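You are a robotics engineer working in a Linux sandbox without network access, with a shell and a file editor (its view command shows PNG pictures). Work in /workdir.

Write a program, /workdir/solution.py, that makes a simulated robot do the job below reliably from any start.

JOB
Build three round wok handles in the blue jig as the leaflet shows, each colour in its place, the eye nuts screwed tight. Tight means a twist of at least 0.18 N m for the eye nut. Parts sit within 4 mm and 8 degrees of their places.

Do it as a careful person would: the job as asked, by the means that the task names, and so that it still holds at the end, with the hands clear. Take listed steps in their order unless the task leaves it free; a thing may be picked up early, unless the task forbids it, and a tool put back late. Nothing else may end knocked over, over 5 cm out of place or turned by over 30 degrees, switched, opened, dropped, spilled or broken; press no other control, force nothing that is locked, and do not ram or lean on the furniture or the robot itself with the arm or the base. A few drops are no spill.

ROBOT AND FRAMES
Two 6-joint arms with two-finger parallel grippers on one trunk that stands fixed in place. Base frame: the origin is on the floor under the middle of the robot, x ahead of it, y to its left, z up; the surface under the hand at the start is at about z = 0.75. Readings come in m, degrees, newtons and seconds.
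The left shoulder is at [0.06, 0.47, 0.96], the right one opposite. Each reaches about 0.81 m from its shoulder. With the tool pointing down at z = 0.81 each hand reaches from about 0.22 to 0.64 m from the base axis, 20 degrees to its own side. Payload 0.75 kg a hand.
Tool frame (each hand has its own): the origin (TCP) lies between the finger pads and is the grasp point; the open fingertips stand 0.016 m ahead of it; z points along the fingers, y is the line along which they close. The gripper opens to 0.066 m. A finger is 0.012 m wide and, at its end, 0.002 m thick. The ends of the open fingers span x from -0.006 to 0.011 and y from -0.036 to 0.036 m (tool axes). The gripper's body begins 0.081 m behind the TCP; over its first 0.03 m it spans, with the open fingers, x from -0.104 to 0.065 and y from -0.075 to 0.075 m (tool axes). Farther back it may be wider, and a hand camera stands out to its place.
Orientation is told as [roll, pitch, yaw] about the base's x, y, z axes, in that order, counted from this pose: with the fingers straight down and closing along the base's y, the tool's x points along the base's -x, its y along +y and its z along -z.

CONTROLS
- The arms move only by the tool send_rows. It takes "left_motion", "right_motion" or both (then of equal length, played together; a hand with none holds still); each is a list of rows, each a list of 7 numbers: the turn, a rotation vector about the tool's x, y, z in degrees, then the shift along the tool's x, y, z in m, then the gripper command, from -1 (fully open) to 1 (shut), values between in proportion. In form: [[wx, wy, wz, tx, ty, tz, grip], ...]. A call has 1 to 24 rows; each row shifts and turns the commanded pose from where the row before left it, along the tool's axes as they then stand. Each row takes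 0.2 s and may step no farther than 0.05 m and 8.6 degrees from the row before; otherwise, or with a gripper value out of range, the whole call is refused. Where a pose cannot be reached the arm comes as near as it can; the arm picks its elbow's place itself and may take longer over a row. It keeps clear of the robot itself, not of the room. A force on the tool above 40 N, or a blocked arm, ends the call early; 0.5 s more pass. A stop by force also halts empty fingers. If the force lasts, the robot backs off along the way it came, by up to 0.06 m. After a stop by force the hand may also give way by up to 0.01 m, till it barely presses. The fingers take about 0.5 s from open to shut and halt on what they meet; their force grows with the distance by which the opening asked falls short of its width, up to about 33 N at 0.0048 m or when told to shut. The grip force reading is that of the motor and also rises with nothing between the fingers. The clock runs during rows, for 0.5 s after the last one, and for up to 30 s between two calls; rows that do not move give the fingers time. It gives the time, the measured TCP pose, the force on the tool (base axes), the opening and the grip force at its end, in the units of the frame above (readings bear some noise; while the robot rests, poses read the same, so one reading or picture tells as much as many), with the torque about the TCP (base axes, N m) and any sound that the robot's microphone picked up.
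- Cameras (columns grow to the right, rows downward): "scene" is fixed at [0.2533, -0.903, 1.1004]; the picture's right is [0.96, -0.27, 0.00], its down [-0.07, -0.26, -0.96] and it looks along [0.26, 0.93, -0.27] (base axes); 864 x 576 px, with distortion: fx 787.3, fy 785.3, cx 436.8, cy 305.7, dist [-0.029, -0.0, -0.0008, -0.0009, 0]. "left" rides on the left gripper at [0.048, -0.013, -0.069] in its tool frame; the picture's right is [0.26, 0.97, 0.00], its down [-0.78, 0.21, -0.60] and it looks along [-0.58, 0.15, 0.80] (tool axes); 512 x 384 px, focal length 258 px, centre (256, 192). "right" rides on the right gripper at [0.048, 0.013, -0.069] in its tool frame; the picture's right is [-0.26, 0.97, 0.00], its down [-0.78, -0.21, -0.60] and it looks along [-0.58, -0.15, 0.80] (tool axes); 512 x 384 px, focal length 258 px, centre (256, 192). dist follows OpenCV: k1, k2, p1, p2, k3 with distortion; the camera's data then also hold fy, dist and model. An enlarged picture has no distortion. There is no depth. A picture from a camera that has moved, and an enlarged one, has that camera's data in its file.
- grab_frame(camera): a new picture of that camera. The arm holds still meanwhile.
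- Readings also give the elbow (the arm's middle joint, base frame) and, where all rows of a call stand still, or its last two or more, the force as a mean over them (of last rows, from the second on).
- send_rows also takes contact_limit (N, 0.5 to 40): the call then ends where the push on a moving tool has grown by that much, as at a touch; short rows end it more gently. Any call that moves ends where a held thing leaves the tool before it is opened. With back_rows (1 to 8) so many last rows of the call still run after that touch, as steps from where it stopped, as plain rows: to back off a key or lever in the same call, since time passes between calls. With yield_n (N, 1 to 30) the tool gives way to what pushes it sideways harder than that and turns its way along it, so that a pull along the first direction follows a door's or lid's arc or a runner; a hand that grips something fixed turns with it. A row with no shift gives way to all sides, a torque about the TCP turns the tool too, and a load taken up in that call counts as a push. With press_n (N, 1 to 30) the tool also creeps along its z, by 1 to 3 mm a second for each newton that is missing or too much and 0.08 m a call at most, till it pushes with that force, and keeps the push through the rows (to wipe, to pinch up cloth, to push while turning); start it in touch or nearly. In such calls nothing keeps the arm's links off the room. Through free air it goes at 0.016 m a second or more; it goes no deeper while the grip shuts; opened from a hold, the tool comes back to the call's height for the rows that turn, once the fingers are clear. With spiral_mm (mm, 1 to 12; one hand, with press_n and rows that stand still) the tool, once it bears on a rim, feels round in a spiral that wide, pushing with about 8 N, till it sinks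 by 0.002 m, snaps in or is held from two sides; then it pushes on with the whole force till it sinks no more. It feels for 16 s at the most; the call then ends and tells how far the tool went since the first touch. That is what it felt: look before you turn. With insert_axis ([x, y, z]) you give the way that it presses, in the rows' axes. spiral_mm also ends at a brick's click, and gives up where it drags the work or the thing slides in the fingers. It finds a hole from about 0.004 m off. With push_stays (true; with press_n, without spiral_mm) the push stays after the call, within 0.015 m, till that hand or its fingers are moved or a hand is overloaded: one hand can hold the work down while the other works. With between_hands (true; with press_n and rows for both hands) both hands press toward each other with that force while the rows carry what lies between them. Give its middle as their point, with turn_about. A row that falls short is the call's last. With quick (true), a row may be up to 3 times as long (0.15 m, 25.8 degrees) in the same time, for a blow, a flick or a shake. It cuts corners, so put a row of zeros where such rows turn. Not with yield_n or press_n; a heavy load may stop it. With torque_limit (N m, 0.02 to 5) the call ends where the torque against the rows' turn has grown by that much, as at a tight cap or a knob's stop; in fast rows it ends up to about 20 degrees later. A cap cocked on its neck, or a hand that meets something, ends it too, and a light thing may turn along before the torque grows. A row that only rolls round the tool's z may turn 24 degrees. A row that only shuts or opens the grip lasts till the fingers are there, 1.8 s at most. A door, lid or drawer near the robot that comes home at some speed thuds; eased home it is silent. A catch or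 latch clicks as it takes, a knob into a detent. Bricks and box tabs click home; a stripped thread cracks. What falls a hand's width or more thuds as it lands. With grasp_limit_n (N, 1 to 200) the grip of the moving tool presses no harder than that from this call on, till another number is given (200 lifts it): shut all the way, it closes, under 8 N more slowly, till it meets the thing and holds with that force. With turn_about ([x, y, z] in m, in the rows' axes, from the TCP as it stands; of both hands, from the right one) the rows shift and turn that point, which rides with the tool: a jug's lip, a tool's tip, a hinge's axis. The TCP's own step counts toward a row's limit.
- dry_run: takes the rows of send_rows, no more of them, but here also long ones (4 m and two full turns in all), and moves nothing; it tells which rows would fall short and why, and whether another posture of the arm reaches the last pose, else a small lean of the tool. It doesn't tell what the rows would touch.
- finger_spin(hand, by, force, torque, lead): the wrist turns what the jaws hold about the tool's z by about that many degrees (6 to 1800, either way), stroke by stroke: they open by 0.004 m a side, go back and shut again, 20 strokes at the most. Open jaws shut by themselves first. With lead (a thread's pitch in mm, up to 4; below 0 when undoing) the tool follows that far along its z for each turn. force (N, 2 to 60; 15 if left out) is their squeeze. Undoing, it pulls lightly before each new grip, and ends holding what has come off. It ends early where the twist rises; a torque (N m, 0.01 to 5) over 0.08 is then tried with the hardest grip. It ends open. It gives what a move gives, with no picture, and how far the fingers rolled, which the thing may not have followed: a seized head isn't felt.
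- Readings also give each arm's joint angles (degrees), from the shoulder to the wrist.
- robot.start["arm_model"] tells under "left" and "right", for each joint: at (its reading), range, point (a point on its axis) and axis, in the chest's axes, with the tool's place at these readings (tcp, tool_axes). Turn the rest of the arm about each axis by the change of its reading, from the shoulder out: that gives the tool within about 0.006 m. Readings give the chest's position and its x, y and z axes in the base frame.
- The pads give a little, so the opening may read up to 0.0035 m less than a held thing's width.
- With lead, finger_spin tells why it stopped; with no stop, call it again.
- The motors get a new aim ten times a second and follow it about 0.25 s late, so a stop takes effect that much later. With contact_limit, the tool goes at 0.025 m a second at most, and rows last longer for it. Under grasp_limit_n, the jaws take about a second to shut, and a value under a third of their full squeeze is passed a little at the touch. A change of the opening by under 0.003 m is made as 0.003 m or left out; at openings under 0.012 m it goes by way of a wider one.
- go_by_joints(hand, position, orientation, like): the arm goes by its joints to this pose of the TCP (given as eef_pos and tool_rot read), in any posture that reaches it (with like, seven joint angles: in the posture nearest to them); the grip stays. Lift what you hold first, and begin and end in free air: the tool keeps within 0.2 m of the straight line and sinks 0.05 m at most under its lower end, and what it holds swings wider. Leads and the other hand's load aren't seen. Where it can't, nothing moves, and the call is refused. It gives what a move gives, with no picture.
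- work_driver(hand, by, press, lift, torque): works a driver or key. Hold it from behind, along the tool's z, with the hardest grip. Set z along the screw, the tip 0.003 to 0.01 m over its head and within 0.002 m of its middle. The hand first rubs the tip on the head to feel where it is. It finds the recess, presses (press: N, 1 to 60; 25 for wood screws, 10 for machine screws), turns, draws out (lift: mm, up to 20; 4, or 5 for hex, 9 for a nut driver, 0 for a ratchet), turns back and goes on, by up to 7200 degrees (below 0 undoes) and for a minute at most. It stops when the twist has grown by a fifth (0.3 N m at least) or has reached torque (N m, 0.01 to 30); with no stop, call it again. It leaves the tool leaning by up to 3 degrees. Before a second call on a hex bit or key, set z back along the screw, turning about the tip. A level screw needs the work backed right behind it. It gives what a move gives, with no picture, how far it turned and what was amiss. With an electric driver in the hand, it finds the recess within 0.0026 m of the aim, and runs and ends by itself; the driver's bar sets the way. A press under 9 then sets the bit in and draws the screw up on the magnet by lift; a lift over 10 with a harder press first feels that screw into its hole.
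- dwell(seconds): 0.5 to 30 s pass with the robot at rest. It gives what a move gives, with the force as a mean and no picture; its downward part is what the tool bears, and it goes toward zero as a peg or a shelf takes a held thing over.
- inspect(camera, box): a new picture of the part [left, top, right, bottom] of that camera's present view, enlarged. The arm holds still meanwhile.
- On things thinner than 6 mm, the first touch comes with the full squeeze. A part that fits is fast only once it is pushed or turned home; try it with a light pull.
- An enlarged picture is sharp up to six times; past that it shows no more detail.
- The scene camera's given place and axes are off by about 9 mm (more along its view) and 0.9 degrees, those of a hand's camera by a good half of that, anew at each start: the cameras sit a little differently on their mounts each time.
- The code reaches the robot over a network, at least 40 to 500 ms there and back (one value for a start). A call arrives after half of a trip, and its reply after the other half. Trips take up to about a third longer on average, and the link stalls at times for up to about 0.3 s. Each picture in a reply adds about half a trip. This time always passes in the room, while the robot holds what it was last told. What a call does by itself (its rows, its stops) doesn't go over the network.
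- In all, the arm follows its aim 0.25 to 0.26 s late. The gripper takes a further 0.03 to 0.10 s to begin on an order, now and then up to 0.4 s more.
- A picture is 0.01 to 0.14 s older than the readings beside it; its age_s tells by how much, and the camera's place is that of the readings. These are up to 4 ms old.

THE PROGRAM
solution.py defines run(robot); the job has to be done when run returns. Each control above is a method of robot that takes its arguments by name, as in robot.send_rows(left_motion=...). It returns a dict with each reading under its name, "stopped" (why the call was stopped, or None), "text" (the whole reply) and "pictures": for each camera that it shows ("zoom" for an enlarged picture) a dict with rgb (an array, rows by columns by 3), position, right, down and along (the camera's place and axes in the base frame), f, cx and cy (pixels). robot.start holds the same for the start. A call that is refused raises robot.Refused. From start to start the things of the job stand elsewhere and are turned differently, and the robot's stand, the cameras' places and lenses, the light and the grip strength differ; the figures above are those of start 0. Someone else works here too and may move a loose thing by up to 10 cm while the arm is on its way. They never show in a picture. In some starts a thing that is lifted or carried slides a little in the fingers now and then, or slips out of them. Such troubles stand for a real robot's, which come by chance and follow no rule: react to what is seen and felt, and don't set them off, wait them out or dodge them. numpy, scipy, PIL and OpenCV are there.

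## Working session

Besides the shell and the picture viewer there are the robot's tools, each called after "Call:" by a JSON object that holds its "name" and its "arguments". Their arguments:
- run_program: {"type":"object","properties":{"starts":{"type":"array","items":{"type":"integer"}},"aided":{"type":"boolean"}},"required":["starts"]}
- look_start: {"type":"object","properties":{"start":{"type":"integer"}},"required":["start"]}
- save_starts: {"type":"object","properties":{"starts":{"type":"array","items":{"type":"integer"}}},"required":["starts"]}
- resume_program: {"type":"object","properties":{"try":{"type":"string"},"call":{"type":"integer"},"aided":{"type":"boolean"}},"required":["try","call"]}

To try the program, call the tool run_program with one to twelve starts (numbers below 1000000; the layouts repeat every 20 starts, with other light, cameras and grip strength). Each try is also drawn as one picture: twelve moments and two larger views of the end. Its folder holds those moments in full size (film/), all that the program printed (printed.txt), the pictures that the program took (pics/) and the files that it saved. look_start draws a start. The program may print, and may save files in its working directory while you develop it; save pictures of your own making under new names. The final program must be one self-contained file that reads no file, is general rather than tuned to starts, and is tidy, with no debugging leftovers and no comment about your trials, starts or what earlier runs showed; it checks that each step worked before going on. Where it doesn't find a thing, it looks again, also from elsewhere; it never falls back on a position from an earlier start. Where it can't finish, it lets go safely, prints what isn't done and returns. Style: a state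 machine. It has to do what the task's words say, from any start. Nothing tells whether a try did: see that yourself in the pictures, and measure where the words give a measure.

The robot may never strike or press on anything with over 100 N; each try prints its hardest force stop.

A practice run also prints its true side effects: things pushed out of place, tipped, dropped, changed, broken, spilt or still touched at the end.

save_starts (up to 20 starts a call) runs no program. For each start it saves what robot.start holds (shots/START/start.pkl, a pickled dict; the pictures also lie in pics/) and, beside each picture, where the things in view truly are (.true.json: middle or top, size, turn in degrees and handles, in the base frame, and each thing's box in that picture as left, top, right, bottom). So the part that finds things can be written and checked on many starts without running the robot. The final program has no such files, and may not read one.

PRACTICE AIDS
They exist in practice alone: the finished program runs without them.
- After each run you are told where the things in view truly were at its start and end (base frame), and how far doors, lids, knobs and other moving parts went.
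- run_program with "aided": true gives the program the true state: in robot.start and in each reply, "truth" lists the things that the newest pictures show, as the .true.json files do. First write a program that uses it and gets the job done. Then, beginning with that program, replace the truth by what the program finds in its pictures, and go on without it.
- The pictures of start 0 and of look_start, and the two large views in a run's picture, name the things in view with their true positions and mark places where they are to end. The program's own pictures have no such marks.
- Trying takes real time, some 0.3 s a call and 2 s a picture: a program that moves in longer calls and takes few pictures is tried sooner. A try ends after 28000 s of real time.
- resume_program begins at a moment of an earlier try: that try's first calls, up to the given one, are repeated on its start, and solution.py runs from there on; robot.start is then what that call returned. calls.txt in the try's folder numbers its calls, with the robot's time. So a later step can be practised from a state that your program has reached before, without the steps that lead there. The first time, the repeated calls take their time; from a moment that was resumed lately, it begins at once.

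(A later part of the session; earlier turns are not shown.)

Call:
{"name": "run_program", "arguments": {"starts": [52,53,54,55,56,57,58,59,60,61,70,71], "aided": true}}

```text
start 52: the program ran to its end; ended at 2222 s after 909 calls; force stops 0; side effects: none; picture: runs/027_start52/film.png
truly, at the start (base frame, m): socket rod middle [0.623, 0.185, 0.834], turned -90.0 degrees; flame guard middle [0.54, 0.193, 0.756], turned -60.0 degrees; beech long grip middle [0.72, -0.335, 0.781], turned -85.0 degrees; red grip band middle [0.571, -0.049, 0.756], turned -66.0 degrees; green grip end middle [0.599, -0.413, 0.765], turned -70.0 degrees; socket rod middle [0.623, 0.125, 0.834], turned -90.0 degrees; flame guard middle [0.546, 0.123, 0.756], turned -104.0 degrees; green long grip middle [0.633, -0.485, 0.781], turned -70.0 degrees; white grip band middle [0.46, 0.196, 0.756], turned -98.0 degrees; black grip end middle [0.459, -0.378, 0.765], turned -129.0 degrees; socket rod middle [0.623, 0.065, 0.834], turned -90.0 degrees; flame guard middle [0.552, 0.044, 0.756], turned -74.0 degrees; black long grip middle [0.727, -0.247, 0.781], turned -73.0 degrees; yellow grip band middle [0.418, -0.001, 0.756], turned -76.0 degrees; beech grip end middle [0.596, -0.34, 0.765], turned -112.0 degrees; eye nut middle [0.476, -0.299, 0.77], turned -71.0 degrees
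truly, at the end (base frame, m): socket rod middle [0.498, -0.215, 0.836], turned -94.0 degrees; flame guard middle [0.498, -0.215, 0.797], turned -140.0 degrees; beech long grip middle [0.499, -0.045, 0.834], turned -55.0 degrees; red grip band middle [0.498, -0.044, 0.871], turned -79.0 degrees; green grip end middle [0.498, -0.044, 0.892], turned -49.0 degrees; socket rod middle [0.498, -0.13, 0.836], turned -94.0 degrees; flame guard middle [0.498, -0.13, 0.797], turned -159.0 degrees; green long grip middle [0.498, -0.13, 0.834], turned -45.0 degrees; white grip band middle [0.498, -0.13, 0.871], turned -169.0 degrees; black grip end middle [0.498, -0.13, 0.892], turned -122.0 degrees; socket rod middle [0.498, -0.045, 0.836], turned -93.0 degrees; flame guard middle [0.499, -0.045, 0.797], turned -86.0 degrees; black long grip middle [0.498, -0.215, 0.834], turned -104.0 degrees; yellow grip band middle [0.498, -0.215, 0.871], turned -104.0 degrees; beech grip end middle [0.498, -0.215, 0.892], turned -133.0 degrees; eye nut middle [0.498, -0.045, 0.927], turned -157.0 degrees
The steel socket rod is at place 1.
The steel socket rod is at place 3.
The steel socket rod is at place 1.
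The steel socket rod is at place 2.
The steel socket rod is at place 1.
The steel flame guard is at place 3.
The steel flame guard is at place 2.
The steel flame guard is at place 1.
The black long grip is at place 3.
The green long grip is at place 2.
The beech long grip is at place 1.
The yellow grip band is at place 3.
The white grip band is at place 2.
The red grip band is at place 1.
The beech grip end is at place 3.
The black grip end is at place 2.
The green grip end is at place 1.
The chrome eye nut at place 3 is tight.
The chrome eye nut at place 2 is tight.
The chrome eye nut at place 1 is tight.
The three handles are built.

start 53: the program ran to its end; ended at 1992 s after 922 calls; force stops 0; side effects: none; picture: runs/027_start53/film.png
truly, at the start (base frame, m): socket rod middle [0.623, 0.285, 0.834], turned -90.0 degrees; flame guard middle [0.515, 0.336, 0.756], turned -80.0 degrees; beech long grip middle [0.592, -0.264, 0.781], turned -70.0 degrees; red grip band middle [0.356, 0.119, 0.756], turned -90.0 degrees; green grip end middle [0.593, -0.361, 0.765], turned -81.0 degrees; socket rod middle [0.623, 0.225, 0.834], turned -90.0 degrees; flame guard middle [0.532, 0.23, 0.756], turned -75.0 degrees; green long grip middle [0.691, -0.333, 0.781], turned -116.0 degrees; white grip band middle [0.385, 0.177, 0.756], turned -104.0 degrees; black grip end middle [0.611, -0.206, 0.765], turned -56.0 degrees; socket rod middle [0.623, 0.165, 0.834], turned -90.0 degrees; flame guard middle [0.584, 0.099, 0.756], turned -90.0 degrees; black long grip middle [0.58, -0.129, 0.781], turned -92.0 degrees; yellow grip band middle [0.456, 0.164, 0.756], turned -60.0 degrees; beech grip end middle [0.53, -0.247, 0.765], turned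 -70.0 degrees; eye nut middle [0.408, -0.21, 0.77], turned -59.0 degrees
truly, at the end (base frame, m): socket rod middle [0.498, -0.115, 0.836], turned -93.0 degrees; flame guard middle [0.498, -0.03, 0.797], turned -79.0 degrees; beech long grip middle [0.498, 0.055, 0.834], turned -12.0 degrees; red grip band middle [0.498, 0.055, 0.871], turned -70.0 degrees; green grip end middle [0.498, 0.055, 0.892], turned 2.0 degrees; socket rod middle [0.498, -0.03, 0.836], turned -93.0 degrees; flame guard middle [0.498, -0.115, 0.797], turned 178.0 degrees; green long grip middle [0.498, -0.03, 0.834], turned -96.0 degrees; white grip band middle [0.498, -0.03, 0.871], turned -96.0 degrees; black grip end middle [0.498, -0.03, 0.892], turned -65.0 degrees; socket rod middle [0.498, 0.055, 0.836], turned -93.0 degrees; flame guard middle [0.498, 0.055, 0.797], turned -116.0 degrees; black long grip middle [0.498, -0.115, 0.834], turned -116.0 degrees; yellow grip band middle [0.498, -0.115, 0.871], turned -137.0 degrees; beech grip end middle [0.498, -0.115, 0.892], turned -70.0 degrees; eye nut middle [0.498, 0.055, 0.927], turned -73.0 degrees
The steel socket rod is at place 2.
The steel socket rod is at place 3.
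The steel socket rod is at place 2.
The steel socket rod is at place 1.
The steel flame guard is at place 3.
The steel flame guard is at place 2.
The steel flame guard is at place 1.
The black long grip is at place 3.
The green long grip is at place 2.
The beech long grip is at place 1.
The yellow grip band is at place 3.
The white grip band is at place 2.
The red grip band is at place 1.
The beech grip end is at place 3.
The black grip end is at place 2.
The green grip end is at place 1.
The chrome eye nut at place 3 is tight.
The chrome eye nut at place 2 is tight.
The chrome eye nut at place 1 is tight.
The three handles are built.

start 54: the program ran to its end; ended at 1915 s after 935 calls; force stops 0; side effects: none; picture: runs/027_start54/film.png
truly, at the start (base frame, m): socket rod middle [0.623, 0.285, 0.834], turned -90.0 degrees; flame guard middle [0.545, 0.312, 0.756], turned -69.0 degrees; beech long grip middle [0.597, -0.273, 0.781], turned -86.0 degrees; red grip band middle [0.409, 0.102, 0.756], turned -78.0 degrees; green grip end middle [0.555, -0.384, 0.765], turned -76.0 degrees; socket rod middle [0.623, 0.225, 0.834], turned -90.0 degrees; flame guard middle [0.575, 0.09, 0.756], turned -98.0 degrees; green long grip middle [0.669, -0.332, 0.781], turned -92.0 degrees; white grip band middle [0.46, 0.288, 0.756], turned -66.0 degrees; black grip end middle [0.498, -0.279, 0.765], turned -113.0 degrees; socket rod middle [0.623, 0.165, 0.834], turned -90.0 degrees; flame guard middle [0.551, 0.157, 0.756], turned -61.0 degrees; black long grip middle [0.59, -0.155, 0.781], turned -76.0 degrees; yellow grip band middle [0.471, 0.171, 0.756], turned -125.0 degrees; beech grip end middle [0.618, -0.214, 0.765], turned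 -98.0 degrees; eye nut middle [0.43, -0.172, 0.77], turned -85.0 degrees
truly, at the end (base frame, m): socket rod middle [0.498, -0.115, 0.836], turned -94.0 degrees; flame guard middle [0.498, 0.055, 0.797], turned -124.0 degrees; beech long grip middle [0.498, 0.055, 0.834], turned -101.0 degrees; red grip band middle [0.498, 0.055, 0.871], turned -93.0 degrees; green grip end middle [0.498, 0.055, 0.892], turned -115.0 degrees; socket rod middle [0.498, -0.03, 0.836], turned -93.0 degrees; flame guard middle [0.498, -0.115, 0.797], turned 125.0 degrees; green long grip middle [0.499, -0.03, 0.834], turned -102.0 degrees; white grip band middle [0.498, -0.03, 0.871], turned -67.0 degrees; black grip end middle [0.499, -0.03, 0.892], turned -93.0 degrees; socket rod middle [0.498, 0.055, 0.836], turned -93.0 degrees; flame guard middle [0.498, -0.03, 0.797], turned -105.0 degrees; black long grip middle [0.498, -0.115, 0.834], turned -115.0 degrees; yellow grip band middle [0.498, -0.115, 0.871], turned 154.0 degrees; beech grip end middle [0.498, -0.115, 0.892], turned -118.0 degrees; eye nut middle [0.498, -0.115, 0.927], turned -164.0 degrees
The steel socket rod is at place 2.
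The steel socket rod is at place 3.
The steel socket rod is at place 2.
The steel socket rod is at place 1.
The steel flame guard is at place 3.
The steel flame guard is at place 2.
The steel flame guard is at place 1.
The black long grip is at place 3.
The green long grip is at place 2.
The beech long grip is at place 1.
Trouble: the yellow grip band is not where it was
The yellow grip band is at place 3.
The white grip band is at place 2.
The red grip band is at place 1.
The beech grip end is at place 3.
The black grip end is at place 2.
The green grip end is at place 1.
The chrome eye nut at place 3 is tight.
The chrome eye nut at place 2 is tight.
The chrome eye nut at place 1 is tight.
The three handles are built.

start 55: the program ran to its end; ended at 1896 s after 899 calls; force stops 0; side effects: none; picture: runs/027_start55/film.png
truly, at the start (base frame, m): socket rod middle [0.623, 0.285, 0.834], turned -90.0 degrees; flame guard middle [0.532, 0.33, 0.756], turned -58.0 degrees; beech long grip middle [0.704, -0.266, 0.781], turned -55.0 degrees; red grip band middle [0.419, 0.168, 0.756], turned -80.0 degrees; green grip end middle [0.507, -0.371, 0.765], turned -100.0 degrees; socket rod middle [0.623, 0.225, 0.834], turned -90.0 degrees; flame guard middle [0.55, 0.259, 0.756], turned -103.0 degrees; green long grip middle [0.598, -0.371, 0.781], turned -108.0 degrees; white grip band middle [0.347, 0.268, 0.756], turned -78.0 degrees; black grip end middle [0.465, -0.294, 0.765], turned -65.0 degrees; socket rod middle [0.623, 0.165, 0.834], turned -90.0 degrees; flame guard middle [0.62, 0.084, 0.756], turned -103.0 degrees; black long grip middle [0.569, -0.12, 0.781], turned -89.0 degrees; yellow grip band middle [0.491, 0.243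, 0.756], turned -97.0 degrees; beech grip end middle [0.538, -0.232, 0.765], turned -56.0 degrees; eye nut middle [0.329, -0.168, 0.77], turned -83.0 degrees
truly, at the end (base frame, m): socket rod middle [0.498, -0.115, 0.836], turned -93.0 degrees; flame guard middle [0.498, 0.055, 0.797], turned -108.0 degrees; beech long grip middle [0.498, 0.055, 0.834], turned -46.0 degrees; red grip band middle [0.498, 0.055, 0.871], turned -101.0 degrees; green grip end middle [0.498, 0.055, 0.892], turned -117.0 degrees; socket rod middle [0.498, -0.03, 0.836], turned -93.0 degrees; flame guard middle [0.498, -0.03, 0.797], turned -74.0 degrees; green long grip middle [0.498, -0.03, 0.834], turned -74.0 degrees; white grip band middle [0.498, -0.03, 0.871], turned -38.0 degrees; black grip end middle [0.498, -0.03, 0.892], turned -80.0 degrees; socket rod middle [0.498, 0.055, 0.836], turned -93.0 degrees; flame guard middle [0.498, -0.115, 0.797], turned 145.0 degrees; black long grip middle [0.498, -0.115, 0.834], turned -100.0 degrees; yellow grip band middle [0.498, -0.115, 0.871], turned -154.0 degrees; beech grip end middle [0.498, -0.115, 0.892], turned -42.0 degrees; eye nut middle [0.498, -0.03, 0.927], turned -163.0 degrees
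The steel socket rod is at place 2.
The steel socket rod is at place 3.
The steel socket rod is at place 2.
The steel socket rod is at place 1.
The steel flame guard is at place 3.
The steel flame guard is at place 2.
The steel flame guard is at place 1.
The black long grip is at place 3.
The green long grip is at place 2.
The beech long grip is at place 1.
The yellow grip band is at place 3.
The white grip band is at place 2.
Trouble: the red grip band is not in the fingers
The red grip band is at place 1.
The beech grip end is at place 3.
The black grip end is at place 2.
The green grip end is at place 1.
The chrome eye nut at place 3 is tight.
The chrome eye nut at place 2 is tight.
The chrome eye nut at place 1 is tight.
The three handles are built.

start 56: the program ran to its end; ended at 2035 s after 883 calls; force stops 0; side effects: none; picture: runs/027_start56/film.png
truly, at the start (base frame, m): socket rod middle [0.623, 0.285, 0.834], turned -90.0 degrees; flame guard middle [0.541, 0.309, 0.756], turned -75.0 degrees; beech long grip middle [0.636, -0.271, 0.781], turned -59.0 degrees; red grip band middle [0.43, 0.167, 0.756], turned -91.0 degrees; green grip end middle [0.402, -0.299, 0.765], turned -78.0 degrees; socket rod middle [0.623, 0.225, 0.834], turned -90.0 degrees; flame guard middle [0.555, 0.23, 0.756], turned -100.0 degrees; green long grip middle [0.713, -0.29, 0.781], turned -59.0 degrees; white grip band middle [0.461, 0.294, 0.756], turned -83.0 degrees; black grip end middle [0.456, -0.267, 0.765], turned -98.0 degrees; socket rod middle [0.623, 0.165, 0.834], turned -90.0 degrees; flame guard middle [0.617, 0.063, 0.756], turned -74.0 degrees; black long grip middle [0.653, -0.183, 0.781], turned -120.0 degrees; yellow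 grip band middle [0.505, 0.143, 0.756], turned -78.0 degrees; beech grip end middle [0.576, -0.083, 0.765], turned -51.0 degrees; eye nut middle [0.43, -0.136, 0.77], turned -83.0 degrees
truly, at the end (base frame, m): socket rod middle [0.498, -0.115, 0.836], turned -92.0 degrees; flame guard middle [0.498, 0.055, 0.797], turned -141.0 degrees; beech long grip middle [0.498, 0.055, 0.834], turned -21.0 degrees; red grip band middle [0.498, 0.055, 0.871], turned -120.0 degrees; green grip end middle [0.498, 0.055, 0.892], turned -19.0 degrees; socket rod middle [0.498, -0.03, 0.836], turned -94.0 degrees; flame guard middle [0.498, -0.03, 0.797], turned 158.0 degrees; green long grip middle [0.498, -0.03, 0.834], turned -45.0 degrees; white grip band middle [0.498, -0.03, 0.871], turned -96.0 degrees; black grip end middle [0.498, -0.03, 0.892], turned -145.0 degrees; socket rod middle [0.498, 0.055, 0.836], turned -94.0 degrees; flame guard middle [0.498, -0.115, 0.797], turned 175.0 degrees; black long grip middle [0.498, -0.115, 0.834], turned -114.0 degrees; yellow grip band middle [0.498, -0.115, 0.871], turned -105.0 degrees; beech grip end middle [0.498, -0.115, 0.892], turned -72.0 degrees; eye nut middle [0.498, 0.055, 0.927], turned 109.0 degrees
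The steel socket rod is at place 2.
The steel socket rod is at place 3.
The steel socket rod is at place 2.
The steel socket rod is at place 1.
The steel flame guard is at place 3.
The steel flame guard is at place 2.
The steel flame guard is at place 1.
The black long grip is at place 3.
The green long grip is at place 2.
The beech long grip is at place 1.
The yellow grip band is at place 3.
The white grip band is at place 2.
The red grip band is at place 1.
The beech grip end is at place 3.
The black grip end is at place 2.
The green grip end is at place 1.
The chrome eye nut at place 3 is tight.
The chrome eye nut at place 2 is tight.
The chrome eye nut at place 1 is tight.
The three handles are built.

start 57: the program ran to its end; ended at 2279 s after 950 calls; force stops 0; side effects: none; picture: runs/027_start57/film.png
truly, at the start (base frame, m): socket rod middle [0.623, 0.285, 0.834], turned -90.0 degrees; flame guard middle [0.53, 0.329, 0.756], turned -94.0 degrees; beech long grip middle [0.618, -0.266, 0.781], turned -102.0 degrees; red grip band middle [0.444, 0.146, 0.756], turned -81.0 degrees; green grip end middle [0.479, -0.299, 0.765], turned -64.0 degrees; socket rod middle [0.623, 0.225, 0.834], turned -90.0 degrees; flame guard middle [0.537, 0.261, 0.756], turned -116.0 degrees; green long grip middle [0.545, -0.418, 0.781], turned -69.0 degrees; white grip band middle [0.462, 0.304, 0.756], turned -67.0 degrees; black grip end middle [0.435, -0.207, 0.765], turned -101.0 degrees; socket rod middle [0.623, 0.165, 0.834], turned -90.0 degrees; flame guard middle [0.577, 0.039, 0.756], turned -99.0 degrees; black long grip middle [0.579, -0.156, 0.781], turned -98.0 degrees; yellow grip band middle [0.548, 0.163, 0.756],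 turned -79.0 degrees; beech grip end middle [0.498, -0.198, 0.765], turned -77.0 degrees; eye nut middle [0.361, -0.146, 0.77], turned -69.0 degrees
truly, at the end (base frame, m): socket rod middle [0.498, -0.115, 0.836], turned -93.0 degrees; flame guard middle [0.498, 0.055, 0.797], turned -144.0 degrees; beech long grip middle [0.498, 0.055, 0.834], turned -44.0 degrees; red grip band middle [0.498, 0.055, 0.871], turned -83.0 degrees; green grip end middle [0.498, 0.055, 0.892], turned 29.0 degrees; socket rod middle [0.498, -0.03, 0.836], turned -92.0 degrees; flame guard middle [0.498, -0.03, 0.797], turned -152.0 degrees; green long grip middle [0.498, -0.03, 0.834], turned -26.0 degrees; white grip band middle [0.498, -0.03, 0.871], turned -75.0 degrees; black grip end middle [0.498, -0.03, 0.892], turned -90.0 degrees; socket rod middle [0.498, 0.055, 0.836], turned -93.0 degrees; flame guard middle [0.498, -0.115, 0.797], turned 173.0 degrees; black long grip middle [0.498, -0.115, 0.834], turned -132.0 degrees; yellow grip band middle [0.498, -0.115, 0.871], turned -146.0 degrees; beech grip end middle [0.498, -0.115, 0.892], turned -146.0 degrees; eye nut middle [0.498, -0.03, 0.927], turned -158.0 degrees
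The steel socket rod is at place 2.
The steel socket rod is at place 3.
The steel socket rod is at place 2.
The steel socket rod is at place 1.
The steel flame guard is at place 3.
The steel flame guard is at place 2.
Trouble: the steel flame guard is not in the fingers
The steel flame guard is at place 1.
The black long grip is at place 3.
The green long grip is at place 2.
The beech long grip is at place 1.
The yellow grip band is at place 3.
The white grip band is at place 2.
The red grip band is at place 1.
The beech grip end is at place 3.
The black grip end is at place 2.
The green grip end is at place 1.
The chrome eye nut at place 3 is tight.
The chrome eye nut at place 2 is tight.
The chrome eye nut at place 1 is tight.
The three handles are built.

start 58: the program ran to its end; ended at 1941 s after 927 calls; force stops 0; side effects: none; picture: runs/027_start58/film.png
truly, at the start (base frame, m): socket rod middle [0.623, 0.285, 0.834], turned -90.0 degrees; flame guard middle [0.548, 0.299, 0.756], turned -68.0 degrees; beech long grip middle [0.605, -0.225, 0.781], turned -65.0 degrees; red grip band middle [0.354, 0.158, 0.756], turned -114.0 degrees; green grip end middle [0.441, -0.234, 0.765], turned -89.0 degrees; socket rod middle [0.623, 0.225, 0.834], turned -90.0 degrees; flame guard middle [0.528, 0.227, 0.756], turned -83.0 degrees; green long grip middle [0.664, -0.368, 0.781], turned -119.0 degrees; white grip band middle [0.338, 0.309, 0.756], turned -119.0 degrees; black grip end middle [0.594, -0.283, 0.765], turned -103.0 degrees; socket rod middle [0.623, 0.165, 0.834], turned -90.0 degrees; flame guard middle [0.532, 0.146, 0.756], turned -85.0 degrees; black long grip middle [0.609, -0.139, 0.781], turned -90.0 degrees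; yellow grip band middle [0.445, 0.257, 0.756], turned -57.0 degrees; beech grip end middle [0.544, -0.236, 0.765], turned -86.0 degrees; eye nut middle [0.389, -0.098, 0.77], turned -52.0 degrees
truly, at the end (base frame, m): socket rod middle [0.498, -0.115, 0.836], turned -93.0 degrees; flame guard middle [0.498, 0.055, 0.797], turned -117.0 degrees; beech long grip middle [0.498, 0.055, 0.834], turned -77.0 degrees; red grip band middle [0.498, 0.055, 0.871], turned -94.0 degrees; green grip end middle [0.498, 0.055, 0.892], turned -22.0 degrees; socket rod middle [0.498, -0.03, 0.836], turned -94.0 degrees; flame guard middle [0.498, -0.115, 0.797], turned 173.0 degrees; green long grip middle [0.498, -0.03, 0.834], turned -84.0 degrees; white grip band middle [0.498, -0.03, 0.871], turned -95.0 degrees; black grip end middle [0.498, -0.03, 0.892], turned -95.0 degrees; socket rod middle [0.498, 0.055, 0.836], turned -93.0 degrees; flame guard middle [0.499, -0.03, 0.797], turned -98.0 degrees; black long grip middle [0.498, -0.115, 0.834], turned -99.0 degrees; yellow grip band middle [0.498, -0.115, 0.871], turned -134.0 degrees; beech grip end middle [0.498, -0.115, 0.892], turned -106.0 degrees; eye nut middle [0.498, 0.055, 0.927], turned -62.0 degrees
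The steel socket rod is at place 2.
The steel socket rod is at place 3.
The steel socket rod is at place 2.
The steel socket rod is at place 1.
The steel flame guard is at place 3.
The steel flame guard is at place 2.
The steel flame guard is at place 1.
The black long grip is at place 3.
The green long grip is at place 2.
The beech long grip is at place 1.
The yellow grip band is at place 3.
The white grip band is at place 2.
The red grip band is at place 1.
The beech grip end is at place 3.
The black grip end is at place 2.
The green grip end is at place 1.
The chrome eye nut at place 3 is tight.
The chrome eye nut at place 2 is tight.
The chrome eye nut at place 1 is tight.
The three handles are built.

start 59: the program ran to its end; ended at 1995 s after 943 calls; force stops 0; side effects: none; picture: runs/027_start59/film.png
truly, at the start (base frame, m): socket rod middle [0.623, 0.285, 0.834], turned -90.0 degrees; flame guard middle [0.549, 0.343, 0.756], turned -77.0 degrees; beech long grip middle [0.652, -0.288, 0.781], turned -78.0 degrees; red grip band middle [0.375, 0.067, 0.756], turned -75.0 degrees; green grip end middle [0.395, -0.364, 0.765], turned -97.0 degrees; socket rod middle [0.623, 0.225, 0.834], turned -90.0 degrees; flame guard middle [0.552, 0.226, 0.756], turned -79.0 degrees; green long grip middle [0.71, -0.297, 0.781], turned -111.0 degrees; white grip band middle [0.406, 0.319, 0.756], turned -88.0 degrees; black grip end middle [0.538, -0.312, 0.765], turned -80.0 degrees; socket rod middle [0.623, 0.165, 0.834], turned -90.0 degrees; flame guard middle [0.513, 0.164, 0.756], turned -89.0 degrees; black long grip middle [0.594, -0.23, 0.781], turned -69.0 degrees; yellow grip band middle [0.495, 0.266, 0.756], turned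 -84.0 degrees; beech grip end middle [0.598, -0.172, 0.765], turned -58.0 degrees; eye nut middle [0.389, -0.086, 0.77], turned -53.0 degrees
truly, at the end (base frame, m): socket rod middle [0.498, -0.115, 0.836], turned -94.0 degrees; flame guard middle [0.498, -0.116, 0.797], turned -176.0 degrees; beech long grip middle [0.498, 0.055, 0.834], turned -51.0 degrees; red grip band middle [0.498, 0.055, 0.871], turned -94.0 degrees; green grip end middle [0.498, 0.054, 0.892], turned -31.0 degrees; socket rod middle [0.498, -0.03, 0.836], turned -93.0 degrees; flame guard middle [0.498, -0.029, 0.797], turned -89.0 degrees; green long grip middle [0.498, -0.03, 0.834], turned -52.0 degrees; white grip band middle [0.498, -0.03, 0.871], turned -54.0 degrees; black grip end middle [0.497, -0.03, 0.892], turned -57.0 degrees; socket rod middle [0.498, 0.055, 0.836], turned -94.0 degrees; flame guard middle [0.498, 0.055, 0.797], turned -138.0 degrees; black long grip middle [0.498, -0.115, 0.834], turned -74.0 degrees; yellow grip band middle [0.498, -0.115, 0.871], turned -164.0 degrees; beech grip end middle [0.498, -0.115, 0.892], turned 20.0 degrees; eye nut middle [0.498, 0.055, 0.927], turned -63.0 degrees
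The steel socket rod is at place 2.
The steel socket rod is at place 3.
The steel socket rod is at place 2.
The steel socket rod is at place 1.
The steel flame guard is at place 3.
The steel flame guard is at place 2.
The steel flame guard is at place 1.
The black long grip is at place 3.
The green long grip is at place 2.
The beech long grip is at place 1.
The yellow grip band is at place 3.
The white grip band is at place 2.
The red grip band is at place 1.
The beech grip end is at place 3.
The black grip end is at place 2.
The green grip end is at place 1.
The chrome eye nut at place 3 is tight.
The chrome eye nut at place 2 is tight.
The chrome eye nut at place 1 is tight.
The three handles are built.

start 60: the program ran to its end; ended at 1959 s after 899 calls; force stops 0; side effects: none; picture: runs/027_start60/film.png
truly, at the start (base frame, m): socket rod middle [0.623, 0.285, 0.834], turned -90.0 degrees; flame guard middle [0.521, 0.33, 0.756], turned -104.0 degrees; beech long grip middle [0.597, -0.258, 0.781], turned -105.0 degrees; red grip band middle [0.467, 0.146, 0.756], turned -98.0 degrees; green grip end middle [0.48, -0.403, 0.765], turned -107.0 degrees; socket rod middle [0.623, 0.225, 0.834], turned -90.0 degrees; flame guard middle [0.399, 0.179, 0.756], turned -61.0 degrees; green long grip middle [0.564, -0.418, 0.781], turned -58.0 degrees; white grip band middle [0.445, 0.338, 0.756], turned -80.0 degrees; black grip end middle [0.437, -0.272, 0.765], turned -103.0 degrees; socket rod middle [0.623, 0.165, 0.834], turned -90.0 degrees; flame guard middle [0.53, 0.192, 0.756], turned -102.0 degrees; black long grip middle [0.657, -0.11, 0.781], turned -70.0 degrees; yellow grip band middle [0.467, 0.201, 0.756], turned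 -92.0 degrees; beech grip end middle [0.626, -0.196, 0.765], turned -127.0 degrees; eye nut middle [0.369, -0.112, 0.77], turned -124.0 degrees
truly, at the end (base frame, m): socket rod middle [0.498, -0.115, 0.836], turned -94.0 degrees; flame guard middle [0.498, -0.115, 0.797], turned 162.0 degrees; beech long grip middle [0.498, 0.055, 0.834], turned -48.0 degrees; red grip band middle [0.498, 0.055, 0.871], turned -106.0 degrees; green grip end middle [0.498, 0.055, 0.892], turned -130.0 degrees; socket rod middle [0.498, -0.03, 0.836], turned -94.0 degrees; flame guard middle [0.498, 0.055, 0.797], turned -54.0 degrees; green long grip middle [0.498, -0.03, 0.834], turned -12.0 degrees; white grip band middle [0.498, -0.03, 0.871], turned -55.0 degrees; black grip end middle [0.498, -0.03, 0.892], turned -122.0 degrees; socket rod middle [0.498, 0.055, 0.836], turned -94.0 degrees; flame guard middle [0.498, -0.03, 0.797], turned -172.0 degrees; black long grip middle [0.498, -0.115, 0.834], turned -90.0 degrees; yellow grip band middle [0.498, -0.115, 0.871], turned -155.0 degrees; beech grip end middle [0.498, -0.115, 0.892], turned -126.0 degrees; eye nut middle [0.498, -0.115, 0.927], turned -156.0 degrees
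The steel socket rod is at place 2.
The steel socket rod is at place 3.
The steel socket rod is at place 2.
The steel socket rod is at place 1.
The steel flame guard is at place 3.
The steel flame guard is at place 2.
The steel flame guard is at place 1.
The black long grip is at place 3.
The green long grip is at place 2.
The beech long grip is at place 1.
The yellow grip band is at place 3.
The white grip band is at place 2.
The red grip band is at place 1.
The beech grip end is at place 3.
The black grip end is at place 2.
The green grip end is at place 1.
The chrome eye nut at place 3 is tight.
The chrome eye nut at place 2 is tight.
The chrome eye nut at place 1 is tight.
The three handles are built.

start 61: the program ran to its end; ended at 1798 s after 853 calls; force stops 0; side effects: none; picture: runs/027_start61/film.png
truly, at the start (base frame, m): socket rod middle [0.623, 0.285, 0.834], turned -90.0 degrees; flame guard middle [0.523, 0.326, 0.756], turned -93.0 degrees; beech long grip middle [0.652, -0.3, 0.781], turned -79.0 degrees; red grip band middle [0.368, 0.03, 0.756], turned -89.0 degrees; green grip end middle [0.603, -0.221, 0.765], turned -62.0 degrees; socket rod middle [0.623, 0.225, 0.834], turned -90.0 degrees; flame guard middle [0.538, 0.223, 0.756], turned -104.0 degrees; green long grip middle [0.506, -0.414, 0.781], turned -99.0 degrees; white grip band middle [0.343, 0.312, 0.756], turned -94.0 degrees; black grip end middle [0.495, -0.314, 0.765], turned -102.0 degrees; socket rod middle [0.623, 0.165, 0.834], turned -90.0 degrees; flame guard middle [0.583, 0.039, 0.756], turned -62.0 degrees; black long grip middle [0.616, -0.147, 0.781], turned -89.0 degrees; yellow grip band middle [0.391, 0.19, 0.756], turned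 -104.0 degrees; beech grip end middle [0.541, -0.215, 0.765], turned -85.0 degrees; eye nut middle [0.413, -0.214, 0.77], turned -77.0 degrees
truly, at the end (base frame, m): flame guard middle [0.498, 0.056, 0.797], turned -106.0 degrees; beech long grip middle [0.498, 0.055, 0.834], turned -44.0 degrees; red grip band middle [0.498, 0.055, 0.871], turned -96.0 degrees; green grip end middle [0.498, 0.055, 0.892], turned -83.0 degrees; flame guard middle [0.498, -0.029, 0.797], turned -101.0 degrees; green long grip middle [0.499, -0.029, 0.834], turned -19.0 degrees; black grip end middle [0.499, -0.03, 0.892], turned -112.0 degrees; socket rod middle [0.498, 0.055, 0.836], turned -93.0 degrees; flame guard middle [0.498, -0.115, 0.797], turned -105.0 degrees; black long grip middle [0.497, -0.115, 0.834], turned -83.0 degrees; yellow grip band middle [0.497, -0.115, 0.871], turned -155.0 degrees; beech grip end middle [0.498, -0.115, 0.892], turned -107.0 degrees; eye nut middle [0.498, -0.03, 0.927], turned -163.0 degrees; eye nut middle [0.498, -0.115, 0.927], turned -172.0 degrees; eye nut middle [0.498, 0.055, 0.927], turned -64.0 degrees; orange window seal middle [0.481, -0.567, 0.77], turned -90.0 degrees
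The steel socket rod is at place 2.
The steel socket rod is at place 3.
The steel socket rod is at place 2.
The steel socket rod is at place 1.
The steel flame guard is at place 3.
The steel flame guard is at place 2.
The steel flame guard is at place 1.
The black long grip is at place 3.
The green long grip is at place 2.
The beech long grip is at place 1.
The yellow grip band is at place 3.
The white grip band is at place 2.
The red grip band is at place 1.
The beech grip end is at place 3.
The black grip end is at place 2.
The green grip end is at place 1.
The chrome eye nut at place 3 is tight.
The chrome eye nut at place 2 is tight.
The chrome eye nut at place 1 is tight.
The three handles are built.

start 70: the program ran to its end; ended at 1573 s after 551 calls; force stops 0; side effects: none; picture: runs/027_start70/film.png
truly, at the start (base frame, m): socket rod middle [0.623, 0.285, 0.834], turned -90.0 degrees; flame guard middle [0.405, 0.267, 0.756], turned -60.0 degrees; beech long grip middle [0.606, -0.339, 0.781], turned -81.0 degrees; red grip band middle [0.42, 0.15, 0.756], turned -106.0 degrees; green grip end middle [0.467, -0.367, 0.765], turned -93.0 degrees; socket rod middle [0.623, 0.225, 0.834], turned -90.0 degrees; flame guard middle [0.549, 0.238, 0.756], turned -109.0 degrees; green long grip middle [0.686, -0.278, 0.781], turned -84.0 degrees; white grip band middle [0.471, 0.274, 0.756], turned -89.0 degrees; black grip end middle [0.472, -0.212, 0.765], turned -69.0 degrees; socket rod middle [0.623, 0.165, 0.834], turned -90.0 degrees; flame guard middle [0.604, 0.075, 0.756], turned -97.0 degrees; black long grip middle [0.606, -0.209, 0.781], turned -68.0 degrees; yellow grip band middle [0.494, 0.173, 0.756], turned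 -109.0 degrees; beech grip end middle [0.589, -0.081, 0.765], turned -97.0 degrees; eye nut middle [0.372, -0.145, 0.77], turned -117.0 degrees
truly, at the end (base frame, m): socket rod middle [0.498, -0.115, 0.836], turned -90.0 degrees; flame guard middle [0.499, -0.03, 0.797], turned -30.0 degrees; beech long grip middle [0.606, -0.339, 0.781], turned -81.0 degrees; red grip band middle [0.42, 0.15, 0.756], turned -106.0 degrees; green grip end middle [0.467, -0.367, 0.765], turned -93.0 degrees; socket rod middle [0.498, -0.03, 0.836], turned -90.0 degrees; flame guard middle [0.498, -0.115, 0.797], turned 177.0 degrees; green long grip middle [0.686, -0.278, 0.781], turned -84.0 degrees; white grip band middle [0.471, 0.274, 0.756], turned -89.0 degrees; black grip end middle [0.472, -0.212, 0.765], turned -69.0 degrees; socket rod middle [0.498, 0.055, 0.836], turned -90.0 degrees; flame guard middle [0.562, -0.009, 0.756], turned -91.0 degrees; black long grip middle [0.606, -0.209, 0.781], turned -68.0 degrees; yellow grip band middle [0.494, 0.173, 0.756], turned -109.0 degrees; beech grip end middle [0.316, -0.083, 0.765], turned -90.0 degrees; eye nut middle [0.372, -0.145, 0.77], turned -117.0 degrees
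Trouble: the steel flame guard is not where it was
Trouble: the steel flame guard is not in the fingers
The steel socket rod is at place 2.
The steel socket rod is at place 3.
The steel socket rod is at place 2.
The steel socket rod is at place 1.
The steel flame guard is at place 3.
The steel flame guard is at place 2.
Trouble: the steel flame guard is out of both hands' reach
Trouble: the steel flame guard is out of both hands' reach
Trouble: the steel flame guard is out of both hands' reach
Trouble: the steel flame guard is out of both hands' reach
Trouble: the steel flame guard is out of both hands' reach
Trouble: the steel flame guard is out of both hands' reach
Trouble: the steel flame guard is out of both hands' reach
Trouble: the steel flame guard is out of both hands' reach
Trouble: the steel flame guard is out of both hands' reach
Trouble: the steel flame guard is out of both hands' reach
Trouble: the steel flame guard is out of both hands' reach
Trouble: the steel flame guard is out of both hands' reach
Trouble: the steel flame guard is out of both hands' reach
Trouble: the steel flame guard is out of both hands' reach
Not done: flame guard at place 1, long grip at place 1, long grip at place 2, long grip at place 3, grip band at place 1, grip band at place 2, grip band at place 3, grip end at place 1, grip end at place 2, grip end at place 3, eye nut at place 1, eye nut at place 2, eye nut at place 3.

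start 71: the program ran to its end; ended at 2025 s after 877 calls; force stops 0; side effects: none; picture: runs/027_start71/film.png
truly, at the start (base frame, m): socket rod middle [0.623, 0.285, 0.834], turned -90.0 degrees; flame guard middle [0.524, 0.281, 0.756], turned -100.0 degrees; beech long grip middle [0.666, -0.244, 0.781], turned -54.0 degrees; red grip band middle [0.446, 0.142, 0.756], turned -105.0 degrees; green grip end middle [0.474, -0.376, 0.765], turned -73.0 degrees; socket rod middle [0.623, 0.225, 0.834], turned -90.0 degrees; flame guard middle [0.527, 0.216, 0.756], turned -94.0 degrees; green long grip middle [0.721, -0.305, 0.781], turned -86.0 degrees; white grip band middle [0.368, 0.317, 0.756], turned -59.0 degrees; black grip end middle [0.457, -0.268, 0.765], turned -59.0 degrees; socket rod middle [0.623, 0.165, 0.834], turned -90.0 degrees; flame guard middle [0.527, 0.146, 0.756], turned -108.0 degrees; black long grip middle [0.579, -0.135, 0.781], turned -88.0 degrees; yellow grip band middle [0.392, 0.173, 0.756], turned -72.0 degrees; beech grip end middle [0.517, -0.22, 0.765], turned -115.0 degrees; eye nut middle [0.414, -0.097, 0.77], turned -81.0 degrees
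truly, at the end (base frame, m): socket rod middle [0.498, -0.115, 0.836], turned -94.0 degrees; flame guard middle [0.498, -0.115, 0.797], turned 158.0 degrees; beech long grip middle [0.498, 0.054, 0.834], turned -35.0 degrees; red grip band middle [0.498, 0.054, 0.871], turned -120.0 degrees; green grip end middle [0.498, 0.054, 0.892], turned -107.0 degrees; socket rod middle [0.498, -0.03, 0.836], turned -93.0 degrees; flame guard middle [0.498, 0.054, 0.797], turned -134.0 degrees; green long grip middle [0.498, -0.03, 0.834], turned -109.0 degrees; white grip band middle [0.498, -0.03, 0.871], turned -151.0 degrees; black grip end middle [0.498, -0.03, 0.892], turned -21.0 degrees; socket rod middle [0.498, 0.055, 0.836], turned -93.0 degrees; flame guard middle [0.499, -0.03, 0.797], turned -117.0 degrees; black long grip middle [0.498, -0.116, 0.834], turned -107.0 degrees; yellow grip band middle [0.498, -0.115, 0.871], turned -127.0 degrees; beech grip end middle [0.498, -0.115, 0.892], turned -127.0 degrees; eye nut middle [0.498, 0.055, 0.927], turned -66.0 degrees
The steel socket rod is at place 2.
The steel socket rod is at place 3.
The steel socket rod is at place 2.
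The steel socket rod is at place 1.
The steel flame guard is at place 3.
The steel flame guard is at place 2.
The steel flame guard is at place 1.
The black long grip is at place 3.
The green long grip is at place 2.
The beech long grip is at place 1.
The yellow grip band is at place 3.
The white grip band is at place 2.
The red grip band is at place 1.
The beech grip end is at place 3.
The black grip end is at place 2.
The green grip end is at place 1.
The chrome eye nut at place 3 is tight.
The chrome eye nut at place 2 is tight.
The chrome eye nut at place 1 is tight.
The three handles are built.
```

```bash
cd /workdir; grep -nE 'approach|TROUBLE|found|truth|standing|grip off|in hand|set_down|search|recover' runs/027_start70/out.txt | sed -n 17,95p | cut -c1-220
```

```text
24:[76]   found chrome eye nut [ 452.36 -283.49  770.  ]  93 0.44
25:[76]   found green grip end [ 459.67 -369.1   765.  ]  0 0.42
26:[76] approach left steel flame guard to None lean 34 az -21 cost 4.9 [0.6  0.07 0.75] t 141.4
27:[79]   standing [14.8 -3.2  6.  -0. ] 0.07 [([0.578, -0.003, 0.756], -108.0, 0, [0.75, 0.762])]
28:[79] TROUBLE approach the steel flame guard is not where it was
29:[79] recover
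30:[81] search_nearby
31:[93]   found steel flame guard [575.96  -5.42 756.  ]  -0 0.69
32:[93]   truth [([0.578, -0.003, 0.756], -108.0, 0, [0.75, 0.762])]
33:[93] approach right steel flame guard to None lean 34 az 42 cost 13.2 [ 0.58 -0.01  0.75] t 209.4
34:[97]   standing [-0.7   1.15 -0.65 -0.  ] 0.66 [([0.578, -0.003, 0.756], -108.0, 0, [0.75, 0.762])]
35:[103]   grip off [-0.22  0.2   0.32] 0.0297
36:[105]   in hand [ 0.15 -0.1  -1.22] [ 0.05 -0.86 -0.  ] 0.70 0.0297 [([0.578, -0.004, 0.789], -108.0, 0, [0.783, 0.795])]
38:[106] TROUBLE carry the steel flame guard is not in the fingers
39:[106] recover
40:[108] search_nearby
41:[122]   found steel flame guard [559.96 -11.71 756.  ]  0 0.63
42:[122]   truth [([0.562, -0.009, 0.756], -91.0, 0, [0.75, 0.762])]
43:[122] approach right beech grip end to None lean 30 az 21 cost 2.6 [ 0.59 -0.08  0.75] t 277.5
44:[125]   standing [-0.91  0.62 -0.09  0.  ] 0.64 [([0.589, -0.081, 0.765], -97.0, 0, [0.75, 0.78])]
45:[129]   grip off [ 2.36 -1.32  2.4 ] 0.0297
46:[131]   in hand [-0.79 -0.22 -1.04] [ 0.45  0.08 -0.26] 0.69 0.0297 [([0.589, -0.084, 0.796], -96.0, 1, [0.781, 0.812])]
47:[133] set_down
48:[134]   in hand [0.06 0.14 0.08] [-0.19  0.19  0.11] 0.69 0.0297 [([0.314, -0.084, 0.777], -90.0, 0, [0.762, 0.792])]
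49:[139] approach left steel socket rod to 1 lean 38 az -34 cost 9.6 [0.62 0.28 0.75] t 319.2
50:[143]   standing [0.09 0.13 0.   0.  ] 0.67 [([0.623, 0.285, 0.834], -90.0, 0, [0.754, 0.914])]
51:[151]   grip off [-0.25 -1.26  0.18] 0.0049
52:[153]   in hand [-3.48  0.38  2.19] [-0.14 -2.28  0.09] 0.78 0.0049 [([0.62, 0.285, 0.862], -91.0, 2, [0.781, 0.942])]
54:[157]   in hand [ 0.02 -0.24  0.37] [ 0.13 -0.12 -0.1 ] 0.79 0.0049 [([0.498, -0.029, 0.866], -91.0, 1, [0.786, 0.946])]
61:[169]   in hand [ 0.42 -0.06 -0.44] [ 0.04  0.25 -0.03] 0.81 0.0049 [([0.498, -0.034, 0.858], -91.0, 1, [0.778, 0.938])]
64:[175]   in hand [ 0.05 -0.03 -0.2 ] [ 0.01  0.09 -0.  ] 0.82 0.0049 [([0.499, -0.034, 0.86], -91.0, 1, [0.78, 0.94])]
67:[181]   in hand [0.02 0.02 0.09] [-0.    0.05  0.  ] 0.80 0.0049 [([0.499, -0.034, 0.862], -91.0, 1, [0.782, 0.942])]
71:[188]   in hand [-0.06  0.01  0.1 ] [ 0.01 -0.1  -0.01] 0.83 0.0049 [([0.499, -0.032, 0.868], -90.0, 0, [0.788, 0.948])]
79:[201] approach right steel socket rod to 2 lean 26 az 45 cost 0.0 [ 0.5  -0.03  0.76] t 456.9
80:[206]   standing [-0.96  0.73  0.   -0.  ] 0.64 [([0.498, -0.03, 0.836], -90.0, 0, [0.756, 0.916])]
81:[214]   grip off [-0.31 -0.79 -1.19] 0.0051
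82:[216]   in hand [-0.34  0.4   0.39] [-0.19  0.18  0.17] 0.68 0.0051 [([0.499, -0.032, 0.867], -90.0, 0, [0.787, 0.947])]
84:[220]   in hand [-0.04 -0.22  0.03] [ 0.07 -0.03 -0.08] 0.68 0.0051 [([0.501, -0.119, 0.868], -90.0, 1, [0.788, 0.948])]
91:[232] approach left steel socket rod to 1 lean 38 az -39 cost 1.5 [0.62 0.22 0.75] t 523.1
92:[236]   standing [ 0.18 -0.14  0.    0.  ] 0.69 [([0.623, 0.225, 0.834], -90.0, 0, [0.754, 0.914])]
93:[241]   grip off [ 0.2  -0.77 -0.59] 0.0049
94:[243]   in hand [-1.79  0.41  0.52] [-0.24 -0.37  0.22] 0.75 0.0051 [([0.622, 0.225, 0.864], -88.0, 1, [0.784, 0.944])]
96:[247]   in hand [-0.18 -0.13  0.41] [-0.02 -0.52  0.07] 0.79 0.0051 [([0.497, -0.029, 0.869], -89.0, 1, [0.789, 0.949])]
106:[263] approach left steel socket rod to 0 lean 30 az -29 cost 0.3 [0.62 0.16 0.75] t 586.6
107:[266]   standing [ 0.21 -0.57  0.    0.  ] 0.69 [([0.623, 0.165, 0.834], -90.0, 0, [0.754, 0.914])]
108:[274]   grip off [-0.09 -1.46 -0.76] 0.0051
109:[276]   in hand [-0.82  0.37 -0.19] [ 0.12  0.09 -0.06] 0.72 0.0051 [([0.62, 0.165, 0.865], -90.0, 0, [0.785, 0.945])]
111:[279]   in hand [-0.2  -0.14  0.15] [ 0.14 -0.34  0.01] 0.76 0.0051 [([0.496, 0.055, 0.868], -91.0, 1, [0.788, 0.948])]
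121:[294] approach left steel flame guard to None lean 22 az -26 cost 8.2 [0.55 0.24 0.75] t 647.2
122:[298]   standing [ 1.29 -1.97  0.35  0.  ] 0.51 [([0.549, 0.238, 0.756], -109.0, 0, [0.75, 0.762])]
123:[302]   grip off [0.64 0.31 0.58] 0.0302
124:[304]   in hand [ 0.58  0.04 -1.88] [-0.27 -0.45  0.12] 0.70 0.0302 [([0.547, 0.239, 0.788], -109.0, 1, [0.782, 0.795])]
125:[307] set_down
126:[308]   in hand [0.01 0.01 0.01] [-0.09 -0.08  0.03] 0.74 0.0302 [([0.312, 0.022, 0.768], -144.0, 0, [0.762, 0.774])]
127:[313] approach right steel flame guard to 2 lean 26 az 63 cost 0.2 [0.31 0.02 0.75] t 714.3
128:[317]   standing [ 0.12  3.26  0.55 -0.  ] 0.66 [([0.312, 0.023, 0.756], -143.0, 0, [0.75, 0.762])]
129:[323]   grip off [0.85 0.09 1.15] 0.03
130:[325]   in hand [ 0.15 -0.01 -1.  ] [-0.34 -1.08  0.19] 0.68 0.03 [([0.314, 0.02, 0.79], -144.0, 1, [0.784, 0.797])]
132:[328]   in hand [-0.01  0.02  0.11] [-0.12  0.02  0.06] 0.70 0.03 [([0.502, -0.116, 0.935], 177.0, 1, [0.929, 0.941])]
141:[340] approach left steel flame guard to 1 lean 38 az -91 cost 5.6 [0.4  0.27 0.75] t 791.8
142:[345]   standing [ 0.92 -0.59  1.17  0.  ] 0.68 [([0.405, 0.267, 0.756], -60.0, 0, [0.75, 0.762])]
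143:[352]   grip off [-0.4  -0.75  0.01] 0.0297
144:[354]   in hand [-0.73  0.11 -0.09] [-0.34 -0.73  0.28] 0.73 0.0297 [([0.406, 0.268, 0.795], -60.0, 0, [0.789, 0.801])]
146:[357]   in hand [ 0.1  -0.14  0.13] [ 0.37  0.05 -0.29] 0.69 0.0294 [([0.498, -0.031, 0.929], -31.0, 1, [0.923, 0.936])]
153:[367] TROUBLE plan the steel flame guard is out of both hands' reach
154:[367] recover
155:[367] search_nearby
156:[382]   found steel flame guard [559.97 -11.61 756.  ]  0 0.64
157:[382]   truth [([0.562, -0.009, 0.756], -91.0, 0, [0.75, 0.762])]
158:[382] TROUBLE plan the steel flame guard is out of both hands' reach
159:[382] recover
160:[382] search_nearby
161:[396]   found steel flame guard [559.99 -11.8  756.  ]  0 0.64
162:[396]   truth [([0.562, -0.009, 0.756], -91.0, 0, [0.75, 0.762])]
163:[396] TROUBLE plan the steel flame guard is out of both hands' reach
164:[396] recover
165:[396] search_nearby
166:[410]   found steel flame guard [560.25 -11.82 756.  ]  -0 0.65
167:[410]   truth [([0.562, -0.009, 0.756], -91.0, 0, [0.75, 0.762])]
```

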